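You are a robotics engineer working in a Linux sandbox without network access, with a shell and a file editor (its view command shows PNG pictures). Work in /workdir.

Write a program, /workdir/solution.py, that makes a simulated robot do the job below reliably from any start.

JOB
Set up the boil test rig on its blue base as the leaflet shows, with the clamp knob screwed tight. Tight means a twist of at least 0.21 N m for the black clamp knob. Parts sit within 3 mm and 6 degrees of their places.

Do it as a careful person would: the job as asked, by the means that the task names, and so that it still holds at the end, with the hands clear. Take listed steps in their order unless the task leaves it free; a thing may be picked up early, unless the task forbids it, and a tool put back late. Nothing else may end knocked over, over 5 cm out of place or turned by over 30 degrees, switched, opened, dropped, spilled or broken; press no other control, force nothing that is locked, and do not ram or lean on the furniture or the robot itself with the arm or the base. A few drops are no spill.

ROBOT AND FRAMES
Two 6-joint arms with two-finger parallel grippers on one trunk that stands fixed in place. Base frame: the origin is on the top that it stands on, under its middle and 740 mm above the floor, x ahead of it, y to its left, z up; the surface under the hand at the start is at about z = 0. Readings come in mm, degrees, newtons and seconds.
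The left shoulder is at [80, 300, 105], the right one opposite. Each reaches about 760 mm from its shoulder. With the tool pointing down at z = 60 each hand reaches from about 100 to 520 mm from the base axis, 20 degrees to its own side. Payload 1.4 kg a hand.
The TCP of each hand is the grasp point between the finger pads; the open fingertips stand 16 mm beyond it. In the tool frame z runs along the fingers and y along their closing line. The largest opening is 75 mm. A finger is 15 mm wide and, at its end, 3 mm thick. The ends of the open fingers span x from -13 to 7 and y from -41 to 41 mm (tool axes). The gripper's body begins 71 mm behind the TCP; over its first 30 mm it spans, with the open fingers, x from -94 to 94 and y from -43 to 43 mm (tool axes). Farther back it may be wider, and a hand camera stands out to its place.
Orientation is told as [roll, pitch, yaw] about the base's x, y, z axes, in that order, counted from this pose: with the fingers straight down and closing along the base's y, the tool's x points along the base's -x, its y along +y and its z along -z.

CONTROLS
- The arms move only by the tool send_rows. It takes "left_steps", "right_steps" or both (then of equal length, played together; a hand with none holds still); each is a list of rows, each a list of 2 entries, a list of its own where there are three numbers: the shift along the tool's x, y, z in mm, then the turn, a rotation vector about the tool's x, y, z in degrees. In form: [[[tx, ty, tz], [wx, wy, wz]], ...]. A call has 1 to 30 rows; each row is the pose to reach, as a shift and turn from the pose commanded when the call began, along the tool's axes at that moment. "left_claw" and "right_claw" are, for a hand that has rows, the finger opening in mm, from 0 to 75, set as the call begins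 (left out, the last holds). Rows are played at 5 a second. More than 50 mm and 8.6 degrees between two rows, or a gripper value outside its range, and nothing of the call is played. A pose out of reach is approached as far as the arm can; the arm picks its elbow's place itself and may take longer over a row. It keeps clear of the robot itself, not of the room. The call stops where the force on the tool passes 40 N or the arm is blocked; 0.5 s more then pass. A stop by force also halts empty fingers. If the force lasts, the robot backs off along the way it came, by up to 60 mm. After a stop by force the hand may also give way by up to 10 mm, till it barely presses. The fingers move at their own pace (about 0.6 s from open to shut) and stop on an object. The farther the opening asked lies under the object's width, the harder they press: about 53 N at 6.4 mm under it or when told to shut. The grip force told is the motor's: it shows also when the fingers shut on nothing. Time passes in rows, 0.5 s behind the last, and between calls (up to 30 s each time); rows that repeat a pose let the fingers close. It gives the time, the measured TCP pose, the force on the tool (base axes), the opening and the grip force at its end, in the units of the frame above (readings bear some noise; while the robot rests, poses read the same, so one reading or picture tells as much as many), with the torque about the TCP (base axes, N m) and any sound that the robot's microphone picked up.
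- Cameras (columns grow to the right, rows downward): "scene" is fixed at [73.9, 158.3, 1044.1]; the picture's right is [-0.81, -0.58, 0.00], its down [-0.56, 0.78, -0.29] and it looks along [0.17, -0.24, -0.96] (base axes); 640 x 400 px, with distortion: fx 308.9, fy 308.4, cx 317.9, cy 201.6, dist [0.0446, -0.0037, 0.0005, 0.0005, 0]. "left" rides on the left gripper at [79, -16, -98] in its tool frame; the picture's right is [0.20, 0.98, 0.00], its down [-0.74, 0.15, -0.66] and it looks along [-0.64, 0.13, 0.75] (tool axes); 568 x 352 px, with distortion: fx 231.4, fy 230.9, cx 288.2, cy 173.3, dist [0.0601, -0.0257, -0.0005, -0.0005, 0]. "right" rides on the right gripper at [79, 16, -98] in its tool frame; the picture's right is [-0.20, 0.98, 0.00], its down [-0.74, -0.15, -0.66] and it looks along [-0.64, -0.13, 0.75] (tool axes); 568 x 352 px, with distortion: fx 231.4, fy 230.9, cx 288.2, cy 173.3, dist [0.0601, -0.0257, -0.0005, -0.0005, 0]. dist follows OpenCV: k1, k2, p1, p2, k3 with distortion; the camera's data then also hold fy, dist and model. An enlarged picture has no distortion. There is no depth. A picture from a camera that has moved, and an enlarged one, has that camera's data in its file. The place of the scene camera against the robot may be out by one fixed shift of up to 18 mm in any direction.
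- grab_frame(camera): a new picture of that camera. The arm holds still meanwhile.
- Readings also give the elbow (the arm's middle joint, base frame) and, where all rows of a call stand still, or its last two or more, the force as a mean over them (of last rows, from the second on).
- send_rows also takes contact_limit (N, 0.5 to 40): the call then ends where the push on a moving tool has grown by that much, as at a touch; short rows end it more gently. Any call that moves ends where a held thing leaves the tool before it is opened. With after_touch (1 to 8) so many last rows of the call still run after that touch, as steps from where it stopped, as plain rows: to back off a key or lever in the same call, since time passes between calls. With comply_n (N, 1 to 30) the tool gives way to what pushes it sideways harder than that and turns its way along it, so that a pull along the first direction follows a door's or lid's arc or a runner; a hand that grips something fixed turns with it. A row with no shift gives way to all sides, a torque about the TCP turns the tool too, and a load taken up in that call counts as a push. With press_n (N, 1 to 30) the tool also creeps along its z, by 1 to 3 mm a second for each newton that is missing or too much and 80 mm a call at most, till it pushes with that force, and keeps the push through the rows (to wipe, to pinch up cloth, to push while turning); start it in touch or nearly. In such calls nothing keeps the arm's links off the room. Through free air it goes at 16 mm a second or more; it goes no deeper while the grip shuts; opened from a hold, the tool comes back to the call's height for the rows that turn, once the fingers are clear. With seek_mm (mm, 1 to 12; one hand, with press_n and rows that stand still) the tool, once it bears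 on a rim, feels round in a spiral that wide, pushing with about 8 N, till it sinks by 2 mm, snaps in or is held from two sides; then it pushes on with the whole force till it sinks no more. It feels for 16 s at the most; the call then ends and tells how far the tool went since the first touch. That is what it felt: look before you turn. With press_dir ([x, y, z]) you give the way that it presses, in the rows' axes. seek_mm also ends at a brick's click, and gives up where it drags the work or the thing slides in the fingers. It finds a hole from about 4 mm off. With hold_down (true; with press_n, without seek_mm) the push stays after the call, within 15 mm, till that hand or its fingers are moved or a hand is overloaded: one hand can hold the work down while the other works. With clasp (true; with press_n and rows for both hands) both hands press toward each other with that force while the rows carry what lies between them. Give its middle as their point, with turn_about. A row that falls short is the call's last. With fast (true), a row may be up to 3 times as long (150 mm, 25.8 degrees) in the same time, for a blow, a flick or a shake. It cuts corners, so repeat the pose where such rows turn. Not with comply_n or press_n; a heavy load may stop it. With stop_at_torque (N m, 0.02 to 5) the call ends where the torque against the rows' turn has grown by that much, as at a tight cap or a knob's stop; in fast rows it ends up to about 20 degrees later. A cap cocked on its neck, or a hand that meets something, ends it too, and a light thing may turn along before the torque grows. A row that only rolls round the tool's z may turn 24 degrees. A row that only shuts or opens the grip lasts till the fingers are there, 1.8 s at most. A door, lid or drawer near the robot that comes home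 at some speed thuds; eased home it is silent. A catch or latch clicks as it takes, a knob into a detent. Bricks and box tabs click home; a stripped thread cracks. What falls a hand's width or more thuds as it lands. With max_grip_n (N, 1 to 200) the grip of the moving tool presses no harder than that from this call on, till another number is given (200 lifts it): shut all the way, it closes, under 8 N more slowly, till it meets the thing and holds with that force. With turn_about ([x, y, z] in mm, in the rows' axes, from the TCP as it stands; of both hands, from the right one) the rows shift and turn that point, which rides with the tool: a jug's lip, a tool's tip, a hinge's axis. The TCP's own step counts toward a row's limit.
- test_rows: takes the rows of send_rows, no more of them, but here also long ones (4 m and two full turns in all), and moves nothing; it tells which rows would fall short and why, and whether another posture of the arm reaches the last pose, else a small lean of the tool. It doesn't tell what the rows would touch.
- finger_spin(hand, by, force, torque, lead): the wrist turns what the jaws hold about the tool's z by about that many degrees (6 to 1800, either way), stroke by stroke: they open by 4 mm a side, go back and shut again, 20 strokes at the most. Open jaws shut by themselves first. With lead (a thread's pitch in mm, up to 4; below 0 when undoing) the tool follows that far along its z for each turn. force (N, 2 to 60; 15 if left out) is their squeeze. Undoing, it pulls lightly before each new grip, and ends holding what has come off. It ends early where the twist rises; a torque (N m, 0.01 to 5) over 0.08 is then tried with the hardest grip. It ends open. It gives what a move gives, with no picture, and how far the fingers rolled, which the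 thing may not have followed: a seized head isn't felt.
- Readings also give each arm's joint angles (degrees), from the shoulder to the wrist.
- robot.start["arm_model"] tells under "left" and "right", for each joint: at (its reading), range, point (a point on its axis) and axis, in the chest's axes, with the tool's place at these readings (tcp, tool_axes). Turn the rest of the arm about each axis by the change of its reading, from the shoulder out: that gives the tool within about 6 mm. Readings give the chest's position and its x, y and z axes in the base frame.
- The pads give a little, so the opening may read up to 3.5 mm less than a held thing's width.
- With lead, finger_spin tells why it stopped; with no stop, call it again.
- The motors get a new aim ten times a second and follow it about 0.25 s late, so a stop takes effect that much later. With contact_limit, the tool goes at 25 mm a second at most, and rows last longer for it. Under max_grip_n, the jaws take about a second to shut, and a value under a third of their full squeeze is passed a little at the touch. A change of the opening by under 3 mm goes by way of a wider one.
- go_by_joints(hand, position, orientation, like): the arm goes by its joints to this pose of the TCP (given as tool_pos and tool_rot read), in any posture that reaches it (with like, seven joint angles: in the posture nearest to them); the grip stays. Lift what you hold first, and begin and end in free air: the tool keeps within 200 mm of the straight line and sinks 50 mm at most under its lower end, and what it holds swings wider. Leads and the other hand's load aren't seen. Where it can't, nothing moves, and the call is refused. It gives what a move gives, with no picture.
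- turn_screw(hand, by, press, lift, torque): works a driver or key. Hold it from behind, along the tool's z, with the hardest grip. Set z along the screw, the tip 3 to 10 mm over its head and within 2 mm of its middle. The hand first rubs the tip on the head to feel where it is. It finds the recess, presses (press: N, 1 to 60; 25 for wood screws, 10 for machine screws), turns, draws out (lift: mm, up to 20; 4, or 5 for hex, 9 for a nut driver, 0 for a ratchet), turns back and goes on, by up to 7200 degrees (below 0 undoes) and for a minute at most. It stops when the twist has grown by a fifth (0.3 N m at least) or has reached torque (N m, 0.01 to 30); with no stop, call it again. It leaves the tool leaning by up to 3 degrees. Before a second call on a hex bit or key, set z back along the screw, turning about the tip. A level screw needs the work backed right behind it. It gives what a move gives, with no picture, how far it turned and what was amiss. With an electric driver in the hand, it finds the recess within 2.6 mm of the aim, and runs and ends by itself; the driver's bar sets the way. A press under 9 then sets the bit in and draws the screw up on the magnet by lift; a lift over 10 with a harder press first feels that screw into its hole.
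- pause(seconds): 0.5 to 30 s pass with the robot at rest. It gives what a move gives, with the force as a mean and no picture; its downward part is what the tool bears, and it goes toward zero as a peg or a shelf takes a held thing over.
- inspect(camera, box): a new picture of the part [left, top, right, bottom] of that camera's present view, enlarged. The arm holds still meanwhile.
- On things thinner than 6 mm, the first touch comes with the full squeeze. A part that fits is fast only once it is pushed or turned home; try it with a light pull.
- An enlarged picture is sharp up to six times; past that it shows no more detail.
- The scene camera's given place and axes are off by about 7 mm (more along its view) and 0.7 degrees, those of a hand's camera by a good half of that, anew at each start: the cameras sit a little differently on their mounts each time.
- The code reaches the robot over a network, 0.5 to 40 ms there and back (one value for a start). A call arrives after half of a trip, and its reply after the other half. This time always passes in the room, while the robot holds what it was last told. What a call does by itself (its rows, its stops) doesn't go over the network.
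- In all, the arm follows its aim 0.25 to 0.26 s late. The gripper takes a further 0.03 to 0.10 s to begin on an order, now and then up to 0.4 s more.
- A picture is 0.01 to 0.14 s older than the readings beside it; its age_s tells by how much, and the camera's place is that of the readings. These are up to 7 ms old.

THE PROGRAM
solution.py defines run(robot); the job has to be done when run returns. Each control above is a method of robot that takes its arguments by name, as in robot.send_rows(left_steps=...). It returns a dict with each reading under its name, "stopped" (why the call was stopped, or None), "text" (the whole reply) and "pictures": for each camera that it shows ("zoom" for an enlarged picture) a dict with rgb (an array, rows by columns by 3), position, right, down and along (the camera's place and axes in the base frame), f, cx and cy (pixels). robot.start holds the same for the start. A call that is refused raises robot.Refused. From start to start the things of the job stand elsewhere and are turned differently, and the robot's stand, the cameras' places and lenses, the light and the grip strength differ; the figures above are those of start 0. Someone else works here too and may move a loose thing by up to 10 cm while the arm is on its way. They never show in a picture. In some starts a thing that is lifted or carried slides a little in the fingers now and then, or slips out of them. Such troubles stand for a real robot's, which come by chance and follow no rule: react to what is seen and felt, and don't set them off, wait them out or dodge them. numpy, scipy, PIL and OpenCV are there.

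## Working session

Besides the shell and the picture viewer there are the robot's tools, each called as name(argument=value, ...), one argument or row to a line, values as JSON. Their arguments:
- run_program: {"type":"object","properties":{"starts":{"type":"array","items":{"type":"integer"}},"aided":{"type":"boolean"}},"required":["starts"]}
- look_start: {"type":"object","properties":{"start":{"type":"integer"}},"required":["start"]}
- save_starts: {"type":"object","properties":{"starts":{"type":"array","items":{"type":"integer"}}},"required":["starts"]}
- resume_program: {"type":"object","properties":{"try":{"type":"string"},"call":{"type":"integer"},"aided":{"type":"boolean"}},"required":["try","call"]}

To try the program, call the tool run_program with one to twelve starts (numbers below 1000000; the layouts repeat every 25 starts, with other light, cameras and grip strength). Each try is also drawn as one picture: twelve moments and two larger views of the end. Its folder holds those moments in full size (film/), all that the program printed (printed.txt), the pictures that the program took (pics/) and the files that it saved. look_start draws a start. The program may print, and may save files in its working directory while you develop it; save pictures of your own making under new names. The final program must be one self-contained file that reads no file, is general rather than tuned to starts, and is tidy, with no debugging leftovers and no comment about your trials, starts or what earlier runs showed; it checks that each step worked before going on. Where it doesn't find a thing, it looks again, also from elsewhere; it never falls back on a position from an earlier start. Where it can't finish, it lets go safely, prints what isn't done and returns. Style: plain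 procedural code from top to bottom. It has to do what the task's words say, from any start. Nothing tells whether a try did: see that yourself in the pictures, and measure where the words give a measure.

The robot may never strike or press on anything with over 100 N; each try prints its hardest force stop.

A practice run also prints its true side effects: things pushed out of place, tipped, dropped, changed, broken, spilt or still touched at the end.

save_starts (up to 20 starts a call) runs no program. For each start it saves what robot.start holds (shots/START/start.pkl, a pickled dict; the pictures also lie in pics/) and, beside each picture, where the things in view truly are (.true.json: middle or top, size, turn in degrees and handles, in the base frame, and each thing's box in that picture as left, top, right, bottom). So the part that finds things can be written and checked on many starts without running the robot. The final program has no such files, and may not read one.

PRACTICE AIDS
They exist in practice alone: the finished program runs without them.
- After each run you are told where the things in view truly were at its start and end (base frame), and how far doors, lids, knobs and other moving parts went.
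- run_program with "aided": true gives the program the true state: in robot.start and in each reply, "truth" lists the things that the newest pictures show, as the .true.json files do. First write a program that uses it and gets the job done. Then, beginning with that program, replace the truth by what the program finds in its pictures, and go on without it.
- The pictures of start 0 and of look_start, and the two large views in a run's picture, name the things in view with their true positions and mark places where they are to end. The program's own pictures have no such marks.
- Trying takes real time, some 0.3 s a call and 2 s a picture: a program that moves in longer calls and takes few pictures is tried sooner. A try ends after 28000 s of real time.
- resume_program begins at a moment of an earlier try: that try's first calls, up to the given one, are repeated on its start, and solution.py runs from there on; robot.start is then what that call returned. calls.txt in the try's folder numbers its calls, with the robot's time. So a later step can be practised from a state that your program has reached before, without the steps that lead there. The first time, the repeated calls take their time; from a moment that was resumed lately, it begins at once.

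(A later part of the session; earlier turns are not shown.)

```bash
cd /workdir; cat src/i_plan.py src/f_motion.py
```

```text
# ---------------------------------------------------------------- choosing holds
# A part is taken and set down along an upright line. Where no one hold serves both its place and its seat, it is
# set down on the bench another way round and taken again; where that won't do, it is passed to the other hand.

LEANS = np.arange(-180, 180, 7.5)
TAKE_GAP, RELEASE_GAP = 13.0, 6.0
BENCH_RISES = np.array([45.0, 25, 12, 0])
REGRIP_COST = 4.0
PASS_COST = 18.0
BACKED_OFF = pose((0, 0, -50))


def holds_of(arm, kind):
    """All ways to hold a kind: the tool's pose in the part's frame, the width between the pads, and a cost."""
    if arm.hand not in kind.holds:
        found = []
        for point, way, width, merit in kind.grips:
            axes = way @ np.array([tool_axes(0, lean) for lean in LEANS])
            tools = pose(point - axes @ PINCH, axes)
            fingers, palm = (clearance(apply(tools, balls[:, :3]), balls[:, 3], stacked(kind.blocks), 8)
                             for balls in hand_balls(arm, width + 4))
            found += [(tool, width, -merit) for tool in tools[(fingers > 0.3) & (palm > 6)]]
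        kind.holds[arm.hand] = Record(**dict(zip(("tools", "widths", "costs"), map(np.array, zip(*found)))))
    return kind.holds[arm.hand]


def upward(tools):
    """The way that is nearest to straight up and lies along the pads."""
    closing = tools[..., :3, 1]
    return unit(Z - closing[..., 2:] * closing)


def strain(arm, q, width, spread, stacks):
    """How awkward and how tight these postures are: nothing at best, endless where they cannot be had.

    The stacks are what lies under the hand, what the open hand must keep clear of, and what the shut fingers must.
    """
    (fingers, palm), shut = hand_balls(arm, min(width + spread, WIDEST)), hand_balls(arm, width)[0]
    under, around = (arm_clearance(arm, q, [fingers, palm + [0, 0, 0, 2]], stack, enough)
                     for stack, enough in zip(stacks, (3, 6)))
    around = np.minimum(around, 2 * clearance(apply(chain(arm.foot, q)[-1], shut[:, :3]), shut[:, 3], stacks[2], 3) + 1)
    room = room_of(arm, q)
    cost = (np.interp(room, (0.5, 4, 8, 16), (9, 3, 1, 0)) + np.interp(under, (-1, 1, 3), (6, 0.8, 0))
            + np.interp(around, (-3, 0, 2, 6), (24, 6, 1.5, 0)) + np.interp(wrist_reach(q), (80, 170), (1.5, 0))
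            + np.interp(np.abs(q[:, 4]), (45, 75), (0, 1.5)))
    return np.where((room > 0.5) & (under > -1) & (around > -3), cost, np.inf)


def ways_at(job, arm, thing, holds, T, rises=BENCH_RISES, spread=TAKE_GAP, drop=0, slant=0.5, stroke=0):
    """For each hold, the best way to have the thing at T or a pose just like it: cost, tool pose, rise left over.

    A round thing may be asked to turn clockwise from there by so many degrees of stroke.
    """
    other = other_arm(job, arm)
    around = obstacles(job, thing) + arm_blocks(other, other.home, NARROW)
    itself = moved(T, thing.kind.blocks) if spread == TAKE_GAP else []
    stacks = stacked(supports(job)), stacked(around + itself), stacked(around)
    tools = T @ thing.kind.same[:, None] @ holds.tools
    costs, left = np.full(tools.shape[:2], np.inf), np.zeros(tools.shape[:2])
    upright = (np.abs(tools[..., 2, 1]) < slant) & (tools[..., 2, 2] < 0.1)
    for width in np.unique(holds.widths):
        i, k = np.nonzero(upright & (holds.widths == width))
        q = solve_joints(arm.foot, shifted(tools[i, k, None], rises[:, None] * upward(tools[i, k, None])))
        camera = apply(tools[i, k], arm.given_mount[:3, 3])[:, 2]
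        near = (joint_room(q[:, rises >= drop]) > 0.5).all(1) & (camera + drop > 20)
        if near.any():
            i, k, q = i[near], k[near], q[near]
            along = strain(arm, q.reshape(-1, 6), width, spread, stacks).reshape(len(q), -1)
            worst = np.maximum.accumulate(along, 1) + np.where(rises <= drop, 0.08 * rises.clip(0), np.inf)
            lean = np.degrees(np.arctan2(-tools[i, k, 2, 0], -tools[i, k, 2, 2]))
            costs[i, k] = worst.min(1) + np.abs(lean - 22) / 60 + 3 * np.abs(tools[i, k, 2, 1])
            left[i, k] = rises[worst.argmin(1)]
    costs = np.max([np.roll(costs, k, 0) for k in range(1 + stroke * ROUND // 360)], 0)
    best = costs.argmin(0), np.arange(len(holds.widths))
    return Record(costs=costs[best], tools=tools[best], left=left[best])


def receiver(job, step):
    return next(thing for thing in job.things if thing.seated and thing.kind is step.onto)


def place_of(job, step):
    """Where the step's part belongs for now; till it is clamped, the pot ring droops with all that it bears."""
    if step.kind not in (POT, LID, BUNG):
        return job.base.pose @ step.place
    level = job.base.pose @ PLACES[POT_RING]
    ring = next(thing for thing in job.mounted if thing.kind is POT_RING)
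    droop = rotvec_of((inverse(level) @ ring.pose)[:3, :3]) * Y
    return level @ pose(R=turn(droop)) @ inverse(PLACES[POT_RING]) @ step.place


def seat_of(job, step):
    """Where the step's part goes in the thing that takes it; within its play there, toward its true place."""
    on, place = receiver(job, step).pose @ step.seat, place_of(job, step)
    way = (place[:3, 3] - on[:3, 3]) * [1, 1, 0]
    return pose(on[:3, 3] + unit(way) * min(norm(way), 0.6), place[:3, :3])


def ways_to_seat(job, arm, thing, holds, step):
    """As ways_at, along the whole way in.

    A hold far to the side of what goes in is of no use here, and one that hides the thermometer's tip is poor.
    """
    rises = np.unique(np.r_[0:step.drop + 1:4, 8:step.entry + 10:16, step.entry + 26])[::-1].astype(float)
    ways = ways_at(job, arm, thing, holds, seat_of(job, step), rises, RELEASE_GAP, step.drop)
    ways.costs[np.linalg.norm(apply(holds.tools, PINCH)[:, :2], axis=1) > 60] = np.inf
    if step.kind is THERMOMETER:
        ways.costs += 6 * blocked(THERMOMETER.foot, apply(holds.tools, arm.given_mount[:3, 3]), THERMOMETER.blocks[1:])
    return ways


def free_places(job, thing, turns):
    """The thing in these turns on level bench, at a few spots that have room around them."""
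    kind, stack, spots = thing.kind, stacked(obstacles(job, thing)), bench_spots(job)
    room = clearance(spots[:, None], [0.0], stack, kind.radius + 45)
    liking = room - np.abs(spots[:, 0] - 270) / 5 - np.abs(spots[:, 1]) / 8
    liking += job.dice.uniform(0, 6 * job.setbacks, len(spots)) - 100 * (np.abs(beyond(job, spots, BOARD).max(1)) < 25)
    places = []
    for _ in range(8):
        spot = spots[liking.argmax()]
        liking -= 1000 * (np.linalg.norm(spots - spot, axis=1) < 100)
        poses = settled(job, kind, pose(spot - turns @ kind.middle, turns), spot + 1e5 * Z)
        skins = apply(poses, kind.skin)
        places += list(poses[(np.ptp(ground_height(job, skins), axis=1) < 0.5)
                             & (clearance(skins, [0.0], stack, 20) > 14)])
    return places


def rate_stops(job, thing, onward):
    """Poses at which to let the thing go on the bench, each with what it costs to go on from there, cheapest first.

    Unless it is flat, it may be let go a little tilted, to tip into its rest.
    """
    kind, stops = thing.kind, []
    turns = kind.lies[::4][kind.lies[::4, 2, 2] > (0.9 if kind in FLAT else -0.1)]
    axes = [heading(h) for h in range(0, 360, 30 if len(kind.same) >= ROUND else 90)]
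    for T in free_places(job, thing, turns) if kind is not SCREEN else []:
        cost = np.inf
        for arm, costs in onward.items():
            holds = holds_of(arm, kind)
            cost = min(cost, (ways_at(job, arm, thing, holds, T, slant=0.1).costs + holds.costs + costs).min())
        cost = REGRIP_COST + min(cost, 25 + abs(T[1, 3]) / 100 + job.dice.uniform(0, 3))
        stops.append((cost, T))
        if kind not in FLAT:
            tilted = np.array([T @ pose(R=turn(axis * 12)) for axis in axes if abs(T[2, :3] @ axis) < 0.1])
            stops += [(cost + 1.5, S) for S in settled(job, kind, tilted, T[:3, 3] + 1e5 * Z)]
    return sorted(stops, key=lambda stop: stop[0])


def best_stop(job, arm, thing, holds, limit=np.inf):
    """The cheapest of the rated stops that one of the holds can reach, if under the limit: cost, hold and tool pose."""
    best = limit, None, None
    for cost, T in job.stops:
        if cost + holds.costs.min(initial=np.inf) < best[0]:
            ways = ways_at(job, arm, thing, holds, T, slant=0.1)
            totals = cost + holds.costs + ways.costs
            if totals.min() < best[0]:
                best = totals.min(), totals.argmin(), ways.tools[totals.argmin()]
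    return best


def grip_balls(arm, width):
    """The hand's balls, with the fingers both shut to that width and open around it."""
    return np.vstack([hand_balls(arm, width)[0], *hand_balls(arm, min(width + TAKE_GAP, WIDEST))]).astype(np.float32)


def second_holds(job, giver, kind, held, width, onward):
    """Holds for the other hand beside the giver's, cheapest first: cost, pose in the giver's tool frame, width.

    One from above will do even where it doesn't serve the seat, since it can set the part upright on the bench.
    """
    taker = other_arm(job, giver)
    holds, giving, found = holds_of(taker, kind), grip_balls(giver, width), []
    upright = (np.abs(holds.tools[:, 2, 1]) < 0.1) & (holds.tools[:, 2, 2] < -0.8)
    costs = holds.costs + np.minimum(onward[taker], np.where(upright, 2.5 * REGRIP_COST, np.inf))
    for k in np.argsort(costs)[:min(np.isfinite(costs).sum(), 1200 // len(kind.same))]:
        tools, balls = inverse(held) @ kind.same @ holds.tools[k], grip_balls(taker, holds.widths[k])
        gaps = ball_gap(apply(tools, balls[:, :3]), balls[:, 3], giving)
        found += [(costs[k] + np.interp(apart, (4, 12), (6, 0)), tool, holds.widths[k])
                  for tool, apart in zip(tools, gaps) if apart > 4]
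    return sorted(found, key=lambda entry: entry[0])


def ease_in_air(job, arm, tools):
    """Which of the tool poses the arm can have and back off from, with both postures and a cost for each of these."""
    q = solve_joints(arm.foot, tools[:, None] @ [np.eye(4), BACKED_OFF])
    able = np.flatnonzero((joint_room(q).min(1) > 12) & (wrist_reach(q).min(1) > 130))
    flat, stack = q[able].reshape(-1, 6), stacked([OVER_LOOSE_PARTS, *obstacles(job)])
    room = np.minimum(arm_clearance(arm, flat, hand_balls(arm, WIDEST), stack, 30) - MARGIN, room_of(arm, flat))
    costs = np.interp(room, (4, 16), (4, 0), left=np.inf) + np.interp(np.abs(flat[:, 4]), (35, 70), (0, 3))
    costs = costs.reshape(-1, 2).max(1) + np.interp(tools[able, 2, 2], (-0.5, 0.5), (0, 3))
    return able[costs < np.inf], q[able[costs < np.inf]], costs[costs < np.inf]


def plan_pass(job, giver, kind, held, width, onward):
    """How to pass on a part so held, low and aside from the rig: the giver's posture, and the other hand's hold."""
    taker, best = other_arm(job, giver), Record(cost=np.inf)
    turns = Rotation.from_quat(job.dice.normal(size=(12000, 4))).as_matrix()
    tools = pose(job.dice.uniform((180, -260, 120), (440, 260, 340), (len(turns), 3)), turns)
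    able, giving, costs = ease_in_air(job, giver, tools)
    from_rig = np.linalg.norm((tools[able, :3, 3] - job.base.pose[:3, 3])[:, :2], axis=1)
    costs += np.interp(from_rig, (80, 200), (5, 0)) + tools[able, 2, 3] / 100
    for cost, beside, grip in second_holds(job, giver, kind, held, width, onward)[:12]:
        both, taking, more = ease_in_air(job, taker, tools[able] @ beside)
        totals = cost + costs[both] + more
        for k in np.argsort(totals)[:8]:
            pair = (giver, giving[both[k]]), (taker, taking[k])
            apart = [arm_clearance(arm, q, hand_balls(arm, WIDEST), stacked(arm_blocks(other, at[0])[4:]), MARGIN)
                     for (arm, q), (other, at) in (pair, pair[::-1])]
            if totals[k] < best.cost and np.min(apart) >= MARGIN:
                best = Record(arm=taker, posture=giving[both[k], 0], beside=beside, width=grip, cost=totals[k])
    return best


def onward_costs(job, thing, step):
    """For each arm, what each of its holds costs at the step's seat."""
    return {arm: ways_to_seat(job, arm, thing, holds_of(arm, thing.kind), step).costs for arm in job.arms.values()}


def plan_take(job, thing, step, in_place):
    """The arm, the tool's pose and the width with which to take the thing, and the route by which it goes on.

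    In place, it is at its seat already and only has to be set right.
    """
    options, onward, best = [], onward_costs(job, thing, step), Record(cost=np.inf)
    for arm in job.arms.values():
        holds = holds_of(arm, thing.kind)
        taking = ways_at(job, arm, thing, holds, thing.pose)
        taking.costs += job.dice.uniform(0, min(job.setbacks, 5) / 2, len(taking.costs))
        eyes = apply(taking.tools, arm.given_mount[:3, 3]) + 20 * Z
        taking.costs += 3 * blocked(apply(thing.pose, thing.kind.middle), eyes, obstacles(job, thing))
        able = np.isfinite(taking.costs)
        usable = Record(tools=holds.tools[able], widths=holds.widths[able], costs=(holds.costs + taking.costs)[able])
        options.append((arm, taking.tools[able], usable))
        totals = usable.costs + (0 if in_place else onward[arm][able])
        for tool, width, cost in zip(taking.tools[able], usable.widths, totals):
            if cost < best.cost:
                best = Record(arm=arm, tool=tool, width=width, cost=cost, route="seat")
    job.stops = rate_stops(job, thing, onward) if best.cost > 2.5 * REGRIP_COST and not in_place else []
    for arm, tools, holds in options:
        cost, k, _ = best_stop(job, arm, thing, holds, best.cost)
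        if k is not None:
            best = Record(arm=arm, tool=tools[k], width=holds.widths[k], cost=cost, route="bench")
    for arm, tools, holds in options:
        for k in np.argsort(holds.costs)[:12:3]:
            if PASS_COST + holds.costs[k] + 8 < best.cost and not in_place:
                passing = plan_pass(job, arm, thing.kind, holds.tools[k], holds.widths[k], onward)
                cost = PASS_COST + holds.costs[k] + passing.cost / 2
                if cost < best.cost:
                    best = Record(arm=arm, tool=tools[k], width=holds.widths[k], cost=cost, route="hand")
    best.stops, best.in_place = job.stops, in_place
    return best


# ---------------------------------------------------------------- moving the arms
# The readings are off by what calibration finds: the joints' offsets and their sag, a shift and tilt of the whole
# arm, and the camera's seat. Plans are made in true postures and turned into read ones to be played.

OFFSETS, SAG, FOOT_SEAT, CAMERA_SEAT = slice(0, 6), slice(6, 12), slice(12, 18), slice(18, 24)
USUAL_ERROR = np.array([0.0] * 6 + [0, 0.04, 0.12, 0.3, 0.65, 0] + [0.0] * 12)
ERROR_SPREAD = np.array([0.4, 0.6, 0.8, 3.5, 2, 3] + [0.001, 0.03, 0.05, 0.2, 0.3, 0.001]
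                        + [20, 12, 8, 1, 1.5, 1] + [4.0] * 3 + [0.4] * 3)
JOINT_PLAY = np.array([0, 0.16, 0, 0, 0.12, 0])
STICTION = np.array([0.05, 0.12, 0.14, 0.65, 0.5, 0.5])
NARROW = 10.0


def joint_errors(error, q):
    frames = chain(np.eye(4), q)
    screws = joint_screws(frames)
    load = weight_torques(frames, screws)
    in_joints = error[OFFSETS] + error[SAG] * load + JOINT_PLAY * np.tanh(load / 0.05)
    return in_joints + np.linalg.inv(screws) @ error[FOOT_SEAT]


def true_tool(arm, error, q):
    return chain(arm.foot, q + joint_errors(error, q))[-1]


def read_joints(job, arm):
    return joint_reading(arm.hand, job.reading)


def tool_pose(job, arm):
    return true_tool(arm, arm.error, read_joints(job, arm))


def posture(job, arm):
    q = read_joints(job, arm)
    return q + joint_errors(arm.error, q)


def as_read(arm, q):
    """The readings at which the arm truly has these postures."""
    goal = chain(arm.foot, q)[-1]
    read = solve_joints(arm.foot @ nudge(arm.error[FOOT_SEAT], np.zeros(3)), goal) - arm.error[OFFSETS]
    for _ in range(3):
        read = np.clip(read, LOWEST - 4, HIGHEST + 4)
        read = solve_joints(arm.foot, goal @ inverse(true_tool(arm, arm.error, read)) @ chain(arm.foot, read)[-1])
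    return np.clip(read, LOWEST - 4, HIGHEST + 4)


def room_of(arm, q):
    """The joint room of postures, true and as read; less near the robot itself and where the arm fell short."""
    read = as_read(arm, q)
    room = np.min([joint_room(q), joint_room(read),
                   np.interp(own_clearance(arm, q), (-20, -4, 4, 26), (-9, 0, 1.3, 16))]
                  + [(sweep(q, barred) - 35) / 4 for barred in arm.barred], 0)
    return np.where(sweep(read + joint_errors(arm.error, read), q) < 2, room, -9)


def opening_of(job, arm):
    return job.reading[arm.hand + "_grip_width"]


def rest(job, seconds=0.5):
    job.reading, job.at_rest = job.robot.pause(seconds=seconds), True


def play(job, arm, aims, claw=None):
    """Send the joints through the aims; tells whether they got through without a stop."""
    options = {} if claw is None else {arm.hand + "_claw": float(np.clip(claw, 0, WIDEST))}
    aims, arm.meant, job.at_rest = np.clip(aims, LOWEST - 1.5, HIGHEST + 1.5), None, False
    aims = np.vstack([np.linspace(arm.aim, aims[0], 2 + int(sweep(arm.aim, aims[0]) / 25))[1:-1], aims])
    for first in range(0, len(aims), 30):
        part = aims[first:first + 30]
        poses = chain(FOOT[arm.hand], np.vstack([arm.aim, part]))[-1]
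        rows = [[step[:3, 3].tolist(), rotvec_of(step[:3, :3]).tolist()] for step in inverse(poses[0]) @ poses[1:]]
        job.reading = job.robot.send_rows(**{arm.hand + "_steps": rows}, **options)
        job.stopped = job.reading["stopped"]
        if job.stopped or "short by" in job.reading["text"]:
            rest(job)
            arm.aim, arm.way, arm.slack = read_joints(job, arm), np.zeros(6), np.zeros(6)
            arm.barred += [] if job.stopped else [posture(job, arm)]
            return False
        arm.aim = part[-1]
    return True


def paced(arm, postures, mm, degrees):
    """Pick aims from a fine run of postures: gently at its ends, slowly where the readings' error changes fast."""
    q = as_read(arm, postures)
    poses = chain(np.eye(4), q)[-1]
    turns = np.linalg.norm(rotvec_of(poses[1:, :3, :3] @ np.swapaxes(poses[:-1, :3, :3], 1, 2)), axis=1)
    shifts = np.linalg.norm(np.diff(poses[:, :3, 3], axis=0), axis=1)
    joints, errors = (np.abs(np.diff(values, axis=0)).max(1) for values in (q, postures - q))
    cost = np.cumsum(np.max([shifts / mm, turns / degrees, joints / 9, np.minimum(errors, 1) / 0.6], 0))
    shares = np.cumsum([0.45] + [1.0] * math.ceil(cost[-1] - 0.8) + [0.35])
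    return q[[*np.minimum(np.searchsorted(cost, shares / shares[-1] * cost[-1]) + 1, len(q) - 1)[:-1], -1]]


def tool_groups(arm, opening):
    """The balls that ride on the tool, with those of what it holds."""
    load = [np.insert(apply(arm.hold, arm.load.kind.skin), 3, 3.0, axis=1)] if arm.load else []
    return hand_balls(arm, opening) + load


def present_blocks(job, arm):
    return arm_blocks(arm, posture(job, arm), opening_of(job, arm))


def transit_stack(job, arm):
    other = other_arm(job, arm)
    load = moved(tool_pose(job, other) @ other.hold, other.load.kind.blocks) if other.load else []
    return stacked(supports(job) + obstacles(job) + present_blocks(job, other) + load)


def anchor(job, arm):
    """Rows only add up, so the robot's aim can stray from the one kept here; this sets it anew."""
    T = chain(FOOT[arm.hand], arm.aim)[-1]
    angles = Rotation.from_matrix(T[:3, :3] @ TOOL_DOWN).as_euler("xyz", degrees=True)
    try:
        job.reading = job.robot.go_by_joints(hand=arm.hand, position=T[:3, 3].tolist(), orientation=angles.tolist(),
                                             like=job.reading[arm.hand + "_joint angles"])
    except job.robot.Refused:
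        arm.aim = read_joints(job, arm)


def forget(job, thing, place, news):
    """Unless a hand has it, the thing is gone; the search for it is to begin at this place."""
    if not thing.held:
        job.things.remove(thing)
        job.last_place = place
    raise Trouble(f"the {thing.kind.name} {news}")


def check_hold(job, arm):
    if arm.load and (opening_of(job, arm) < max(arm.held_width - 3, 0.3) or "left the tool" in str(job.stopped)):
        thing, arm.load.held, arm.load = arm.load, False, None
        forget(job, thing, apply(tool_pose(job, arm), PINCH) * (1, 1, 0), "slipped out of the fingers")


def travel(job, arm, goal, claw=None):
    """Go to a posture through free air, above all that may lie loose."""
    groups = tool_groups(arm, max(opening_of(job, arm), claw or 0))
    route = find_path(job, arm, posture(job, arm), goal, groups, transit_stack(job, arm))
    fine = np.vstack([np.linspace(a, b, 3 + int(sweep(a, b) / 2)) for a, b in zip(route, route[1:])])
    aims = paced(arm, fine, *((30, 6) if arm.load else (40, 7.2)))
    done = play(job, arm, np.vstack([aims, aims[-1]]), claw)
    check_hold(job, arm)
    if not done or sweep(read_joints(job, arm), aims[-1]) > 45:
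        arm.aim = read_joints(job, arm)
        raise Trouble(f"the {arm.hand} arm did not get through")
    arm.way = np.clip((route[-1] - route[-2]) / (2 * STICTION), -1, 1)
    if sweep(read_joints(job, arm), arm.aim) > 7.5:
        anchor(job, arm)


def go_home(job, arm):
    if sweep(posture(job, arm), arm.home) > 40:
        travel(job, arm, arm.home)


def follow(job, arm, path):
    """Move the aim as the joints change along a run of true postures.

    It keeps its lead over the arm, and leaps the stiction of a joint that turns back.
    """
    aims, aim = [], arm.aim
    for change in np.diff(as_read(arm, path), axis=0):
        way = np.clip(arm.way + change / (0.5 * STICTION), -1, 1)
        aim, arm.way = aim + change + STICTION * (way - arm.way), way
        aims.append(aim)
    return play(job, arm, np.array(aims))


def trace(job, arm, poses):
    """Move the tool as from the first of these poses through the others, wherever it is held to now."""
    return follow(job, arm, solve_joints(arm.foot, np.array(poses)))


def glide(job, arm, T, step=20.0):
    """Steer the tool straight to a true pose, by at most so many millimetres a row.

    Only a part of the last glide's miss is made good, or the soft joints would hunt. A wrist joint that would turn back
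    by only a little stays put; the three big joints then bring the pinch, or the foot of what is held, to its place.
    """
    now, point = tool_pose(job, arm), apply(arm.hold, arm.load.kind.foot) if arm.load else PINCH
    if arm.meant is not None:
        now = between(now, true_tool(arm, arm.error, arm.meant), 0.35)
    shares = np.linspace(0, 1, 1 + max(1, math.ceil(max(np.divide(gap(now, T), (step, min(step / 2.5, 5)))))))
    path = solve_joints(arm.foot, np.array([between(now, T, share) for share in shares]))
    move = path[-1] - path[0]
    spared = np.where((move * arm.way <= 0) & (np.abs(move) < 1.1 * STICTION) & (np.arange(6) > 2), -move, 0)
    slopes = (apply(chain(arm.foot, path[-1] + 0.01 * np.eye(6))[-1], point) - apply(T, point)).T / 0.01
    spared[:3] = -np.linalg.solve(slopes[:, :3], slopes @ spared)
    path += shares[:, None] * spared
    done = follow(job, arm, np.vstack([path, path[-1], path[-1]]))
    arm.meant = as_read(arm, path[-1]) if done else None
    return done


def relax(job, arm):
    """Bring the aim back to the lead that it had in free air, so that the hand presses on nothing."""
    play(job, arm, (read_joints(job, arm) + arm.slack)[None])


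def set_claw(job, arm, opening):
    play(job, arm, np.array([arm.aim] * 2), opening)
```

```bash
cd /workdir; cat src/g_view.py
```

```text
# ---------------------------------------------------------------- taking pictures

def camera_pose(arm, error, q):
    return true_tool(arm, error, q) @ arm.given_mount @ nudge(error[CAMERA_SEAT], np.zeros(3))


def look(job, arm, points=None):
    """A picture from this hand's camera, enlarged to the points if any are given."""
    if not job.at_rest:
        rest(job)
    q, size = read_joints(job, arm), arm.lens["size"]
    C = camera_pose(arm, arm.error, q)
    middle, half = size / 2, size / 2
    if points is not None:
        flat = (project(arm.lens, apply(inverse(C), points)) - arm.lens["centre"]).clip(-size, size) / arm.lens["f"]
        stretch = 1 + arm.bulge * (flat ** 2).sum(1, keepdims=True).clip(0, 0.6)
        uv = flat * stretch * arm.lens["f"] + arm.lens["centre"]
        half = np.clip((np.ptp(uv, axis=0) / size).max(), 1 / 5.5, 1) * size / 2
        middle = np.clip((uv.min(0) + uv.max(0)) / 2, half, size - half)
    frame = [int(round(v)) for v in (*(middle - half), *(middle + half))]
    pic = picture_of(job.robot.inspect(camera=arm.hand, box=frame)["pictures"]["zoom"])
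    return {**pic, "pose": C, "joints": q, "arm": arm, "grippers": grippers_of(job)}


def grippers_of(job):
    return [(gripper_mesh(opening_of(job, arm)), tool_pose(job, arm)) for arm in job.arms.values()]


def corners_around(centre, half):
    return np.array(centre) + np.array(half) * [(x, y, z) for x in (-1, 1) for y in (-1, 1) for z in (-1, 1)]


def outlooks(job, arm, middle):
    """Postures from all around that show the point beyond the fingertips, with the camera's pose in each."""
    least, most = (0, 3, 170, 0, -35, -32), (360, 70, 560, 360, 35, -3)
    side, slant, distance, roll, u, v = job.dice.uniform(least, most, (30000, 6)).T
    R = spin(Z, side) @ spin(X, 180 - slant) @ spin(Z, roll)
    C = pose(middle - distance[:, None] * R[:, :, 2], R @ spin(X, v) @ spin(Y, u))
    T = C @ inverse(arm.given_mount)
    q = solve_joints(arm.foot, T)
    easy = (joint_room(q) > 9) & (np.abs(q[:, 4]) < 62) & (wrist_reach(q) > LEAST_WRIST_REACH + 45)
    keep = easy & (T[:, 2, 3] > 95) & (C[:, 0, 3] > 20)
    return q[keep], C[keep]


def in_the_open(lens, points):
    """Which points lie in the picture and clear of the nearly shut fingers?"""
    u, v = np.moveaxis(project(lens, points) - lens["centre"], -1, 0) / lens["f"]
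    return in_frame(lens, points, 14) & ((v < -0.2) | (np.abs(u) > 0.3 + 0.75 * v))


def blocked(eye, points, blocks):
    """Which lines of sight from the eye to the points pass through a block, or close by it?"""
    hit, rays = np.zeros(len(points), bool), (points - eye).astype(np.float32).T
    for P, half, _ in blocks:
        start, ways = (eye - P[:3, 3]) @ P[:3, :3], P[:3, :3].T.astype(np.float32) @ rays + 1e-6
        a, b = ((side * (half + 2) - start).astype(np.float32)[:, None] / ways for side in (-1, 1))
        hit |= np.maximum(np.minimum(a, b).max(0), 0) < np.minimum(np.maximum(a, b).min(0), 1)
    return hit


def best_views(job, arms, points, liking, without=None, keep_off=(), margin=MARGIN, checks=40):
    """Free postures that show the points, as (arm, posture), best first; liking rates postures and eyes."""
    rated = []
    for arm in arms:
        q, C = outlooks(job, arm, points.mean(0))
        if not len(q):
            continue
        shown = in_the_open(arm.lens, (points - C[:, None, :3, 3]) @ C[:, :3, :3]).mean(1)
        score = 6 * shown + liking(arm, q, C[:, :3, 3]) - sweep(q, posture(job, arm)) / 1500
        best = np.argsort(-score)[:600]
        other = other_arm(job, arm)
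        idle = arm_blocks(other, other.home if len(arms) > 1 else posture(job, other), opening_of(job, other))
        stack = stacked([OVER_LOOSE_PARTS, *obstacles(job), *idle, *keep_off])
        room = arm_clearance(arm, q[best], hand_balls(arm, NARROW), stack, margin)
        for k in best[(room >= margin) & (room_of(arm, q[best]) > 3)][:checks]:
            hiding = obstacles(job, without) + idle + arm_blocks(arm, q[k])[4:]
            rated.append((score[k] - 6 * blocked(C[k, :3, 3], points, hiding).mean(), arm, q[k]))
    return [(arm, q) for _, arm, q in sorted(rated, key=lambda entry: -entry[0])]


def take_view(job, views, clear_other=True):
    """Go to the first of the views that there is a way to; gives the arm."""
    for arm, q in views[:4]:
        try:
            if clear_other:
                go_home(job, other_arm(job, arm))
            if sweep(q, posture(job, arm)) > 20:
                travel(job, arm, q, NARROW)
            return arm
        except Trouble:
            continue
    raise Trouble("no place to look from")


def elevation(ways):
    return np.degrees(np.arcsin(unit(ways)[..., 2]))


def from_above(pic, middle, half, scale):
    """The level square around middle as the camera would see it looking straight down, at scale mm a pixel."""
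    eye, steps = pic["pose"][:3, 3], np.arange(-int(half / scale), int(half / scale) + 1) * scale
    spots = middle + np.stack(np.meshgrid(steps, -steps, [0]), -1)[:, :, 0]
    seen = apply(inverse(pic["pose"]), spots)
    return {"tone": sample(pic["tone"], project(pic, seen)), "shown": in_frame(pic, seen, 1), "spots": spots,
            "scale": scale, "pose": pose(eye, np.diag([1.0, -1, -1])), "f": (eye - middle)[2] / scale,
            "centre": (eye - spots[0, 0])[:2] * [1, -1] / scale}


def sights_of(job, pics, *without):
    """What fit_pose needs of pictures: also the things that may stand in the way."""
    blockers = [(thing.kind.shape, thing.pose) for thing in job.things if thing not in without]
    return [(pic, pic["pose"], blockers + pic["grippers"]) for pic in pics]


def slid(pic, T, middle, pixels):
    """The pose swung about the camera so that its middle moves by these pixels."""
    seen = apply(inverse(pic["pose"]) @ T, middle)
    swing = np.degrees(np.cross(unit(seen), unit(seen + np.append(pixels, 0) * seen[2] / pic["f"])))
    return turned(T, pic["pose"][:3, :3] @ swing, pic["pose"][:3, 3])


# ---------------------------------------------------------------- the blue base and calibration

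BOARD_TOP = 9.0
# Straight ahead of the shoulder, pointing down, the fingertips lie within millimetres of their reading.
WORK_POSTURES = np.array([(0, 25, -16, 81, 0, 0), (0, -2, 30, 62, 0, 0)], float)


def fit_base(pics, T, pixels):
    """The base's pose near T as these pictures from one place show it."""
    sights = [(pic, pic["pose"], pic["grippers"]) for pic in pics]
    shifts = [best_shifts(pics[0], BASE, [inverse(pics[0]["pose"]) @ T], pixels, shrink)[0][1] for shrink in (2, 4)]
    fits = [fit_pose(BASE.shape, slid(pics[0], T, BASE.middle, shift), sights[:1], held_by(15, 4), (14, 8, 4, 2.5), 500)
            for shift in shifts]
    best = max(fits, key=lambda fit: fit.share)
    fine = fit_pose(BENCH, best.pose, sights, held_by(15, 4), (6, 3.5, 2), 1200)
    return Record(pose=fine.pose, share=best.share, in_view=best.in_view, told=fine.told)


def spot_base(pic):
    """Look for a blue plate of the right size on a ground of another colour; gives the best fit."""
    top = from_above(pic, np.array([370, 0, BOARD_TOP + 14]), 620, 6.0)
    blue, shown = top["tone"][..., 2] - top["tone"][..., 0], top["shown"] & (np.abs(top["spots"][..., 0] - 370) < 330)
    blue[~shown] = np.median(blue[shown])
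    u, v = np.meshgrid(np.arange(-150, 151, 6), np.arange(150, -151, -6))
    guesses = []
    for yaw in range(0, 180, 12):
        c, s = heading(yaw)[:2]
        out = np.maximum(np.abs(c * u + s * v) - 67, np.abs(c * v - s * u) - 100)
        inside, around = out < 0, (out > 0) & (out < 28)
        score = cv2.filter2D(blue, -1, (inside / inside.sum() - around / around.sum()).astype(np.float32))
        guesses.append((score.max(), *top["spots"].reshape(-1, 3)[score.argmax(), :2], yaw))
    fits = [fit_base([pic], pose((x, y, BOARD_TOP), turn(Z * (yaw + flip))), 14)
            for _, x, y, yaw in sorted(guesses)[-3:] for flip in (0, 90, 180, 270)]
    return max(fits, key=lambda fit: fit.share * min(fit.in_view, 0.3))


def add_sighting(job, pic, T, told):
    """Keep where a picture showed the base, and work out anew the arms' errors and the base's place."""
    doubt = np.linalg.inv(told + held_by(20, 5)) + np.diag([0.5] * 3 + [0.12] * 3) ** 2
    pic["arm"].sightings.append((pic["joints"], inverse(pic["pose"]) @ T, np.linalg.cholesky(np.linalg.inv(doubt)).T))
    arms = [arm for arm in job.arms.values() if arm.sightings]
    data = [[np.array(column) for column in zip(*arm.sightings)] for arm in arms]
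    middle = BENCH["middle"]

    def misses(x):
        base, seen_off, usual_off = pose((*x[:2], BOARD_TOP), turn(Z * x[2])), [], []
        for arm, error, (q, seen, weight) in zip(arms, x[3:].reshape(len(arms), -1), data):
            off = inverse(camera_pose(arm, error, q) @ seen) @ base
            nudges = np.hstack([apply(off, middle) - middle, rotvec_of(off[:, :3, :3])])
            seen_off.append((weight @ nudges[..., None])[..., 0])
            tips_off = true_tool(arm, error, WORK_POSTURES) - chain(FOOT[arm.hand], WORK_POSTURES)[-1]
            usual_off += [(error - USUAL_ERROR) / ERROR_SPREAD, tips_off[:, :3, 3].ravel() / 4]
        return np.concatenate([np.vstack(seen_off).ravel()] + usual_off)

    x = np.concatenate([job.base.pose[:2, 3], [bearing(job.base.pose[:3, 0])], *(arm.error for arm in arms)])
    count = sum(len(arm.sightings) for arm in arms)
    for round_number in range(5):
        miss = misses(x)
        slopes = np.column_stack([misses(x + 0.01 * step) - miss for step in np.eye(len(x))]) / 0.01
        weight = np.ones(len(miss))
        if round_number > 1:
            weight[:6 * count] = np.repeat(1 / np.sqrt(1 + (miss[:6 * count].reshape(-1, 6) ** 2).mean(1) / 2), 6)
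        x -= np.linalg.lstsq(slopes * weight[:, None], miss * weight, rcond=None)[0]
    job.bench = job.base.pose = pose((*x[:2], BOARD_TOP), turn(Z * x[2]))
    for arm, error in zip(arms, x[3:].reshape(len(arms), -1)):
        arm.error = error


def find_base(job):
    """Look over the bench from high up, from one place after another, till most of the blue base shows."""
    for x, y in 2 * [(320, 0), (320, -250), (320, 250), (200, 0), (450, 0)]:
        points = corners_around((x, y, 0), (130, 280, 0))

        def liking(arm, q, eyes):
            lowest = np.minimum(eyes[:, 2], chain(arm.foot, q)[-1][:, 2, 3])
            return elevation(eyes - points.mean(0)) / 30 - (lowest < 320) * 9 - (eyes[:, 0] > 330) * 9

        for _ in range(3):
            arm = take_view(job, best_views(job, list(job.arms.values()), points, liking, margin=40))
            fit = spot_base(look(job, arm))
            if fit.share < 0.56:
                break
            if fit.in_view > 0.7:
                job.bench = pose((*fit.pose[:2, 3], BOARD_TOP), turn(Z * bearing(fit.pose[:3, 0])))
                job.base = new_thing(job, BASE, job.bench)
                return arm
            points = corners_around(fit.pose[:3, 3] + 40 * Z, (80, 110, 40))
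    raise Trouble("the blue base was not found")


def calibrate(job, arm, wanted=7):
    """See the base from postures as unlike as can be, first from safely high up."""
    for _ in range(2 * wanted):
        known = len(arm.sightings)
        if known >= wanted:
            return
        points = apply(job.base.pose,
                       [(x, y, 5) for x in (-75, 75) for y in (-108, 108)] + [(*POST, 100), (*POST, 180)])

        def liking(_, q, eyes):
            ways, tips = eyes - points[:4].mean(0), chain(arm.foot, q)[-1][:, :3, 3]
            unlike = [np.linalg.norm((q - seen) / (25, 25, 25, 25, 35, 70), axis=1) for seen in arm.visited]
            fresh, off_range = np.minimum(np.min(unlike or [0], 0), 3), np.abs(np.linalg.norm(ways, axis=1) - 330)
            low, far = tips[:, 2] < (300 if known < 2 else 170), tips[:, 0] > job.base.pose[0, 3] + 110
            return fresh * 0.6 - off_range / 250 - (elevation(ways) < 32) * 3 - (low | far | (wrist_reach(q) < 160)) * 9

        take_view(job, best_views(job, [arm], points, liking, job.base, margin=40 if known < 2 else 22, checks=6))
        arm.visited.append(posture(job, arm))
        rest(job, 2.0 if known < 3 else 0.5)
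        pics = [look(job, arm, points.mean(0) + (1.6 if known < 2 else 1.15) * (points - points.mean(0))),
                look(job, arm)]
        fit = fit_base(pics, job.base.pose, pics[0]["f"] * (0.22 if known < 2 else 0.05))
        if fit.share > 0.56:
            add_sighting(job, pics[0], fit.pose, fit.told)
            job.wide_views += pics[1:] if known >= 2 else []
    if len(arm.sightings) < 4:
        raise Trouble(f"the {arm.hand} camera could not be calibrated")


def find_leaflet(job):
    """Try the sheet's outline all along the back of the board; unless it is found, all that strip is avoided.

    The frame printed on it can pass for its lower edge, so it is taken to stand no farther back than it can.
    """
    sights, level = sights_of(job, job.wide_views), held_by((15, 15, 1), (0.3, 0.3, 2))
    starts = [job.base.pose @ pose((200, y, -BOARD_TOP)) for y in range(-300, 301, 20)]
    best = max((fit_pose(LEAFLET.shape, T, sights, level, (16, 8, 3), 120) for T in starts),
               key=lambda fit: fit.evidence)
    if best.share > 0.48:
        x, y, _ = (inverse(job.bench) @ best.pose)[:3, 3]
        job.leaflet = new_thing(job, LEAFLET, job.bench @ pose((min(x, 203), y, -BOARD_TOP)))


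def new_thing(job, kind, T, belief=0.0):
    job.things.append(Record(kind=kind, pose=T, belief=belief, held=False, seated=kind in (BASE, LEAFLET)))
    return job.things[-1]


def new_arm(robot, hand, side):
    shot, aim = robot.start["pictures"][hand], joint_reading(hand, robot.start)
    axes = Rotation.from_matrix(np.column_stack([shot["right"], shot["down"], shot["along"]])).as_matrix()
    arm = Record(hand=hand, foot=FOOT[hand], home=np.array([side * 5.0, -36, 12, 66, 0, 0]),
                 given_mount=inverse(chain(FOOT[hand], aim)[-1]) @ pose(shot["position"], axes),
                 lens={key: picture_of(shot)[key] for key in ("f", "centre", "size")}, bulge=shot["dist"][0],
                 error=USUAL_ERROR.copy(), sightings=[], visited=[], rig=None,
                 aim=aim, way=np.zeros(6), slack=np.zeros(6), meant=None, barred=[],
                 load=None, hold=None, grip_width=0.0, held_width=0.0, tries_left=0)
    fingers, palm = hand_balls(arm, WIDEST)
    arm.hull = np.vstack([fingers[::3], palm[:-9], palm[-1] - [0, 0, 0, 6]]).astype(np.float32)
    return arm


def new_job(robot):
    return Record(robot=robot, reading=robot.start, at_rest=True, stopped=None, dice=np.random.default_rng(0),
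                  arms={hand: new_arm(robot, hand, side) for hand, side in zip(HANDS, (1, -1))},
                  things=[], base=None, bench=None, leaflet=None, wide_views=[], mounted=[], tight=False,
                  last_place=None, stops=[], route=None, setbacks=0, leeway=1.0, watched_from=np.zeros(3))


def park_arms(job):
    """Turn the arms' homes away from the rig."""
    for arm in job.arms.values():
        side = np.sign(arm.foot[1, 3])
        arm.home[0] = side * np.interp(side * job.base.pose[1, 3], (-60, 180), (0, 50))


def raise_hands(job):
    """Lean each arm back from where it stands, which lifts its hand, and then fold it."""
    for arm in job.arms.values():
        q = posture(job, arm)
        play(job, arm, paced(arm, np.linspace(q, q - [0, 22, 0, 0, 0, 0], 80), 40, 7))
        go_home(job, arm)
```

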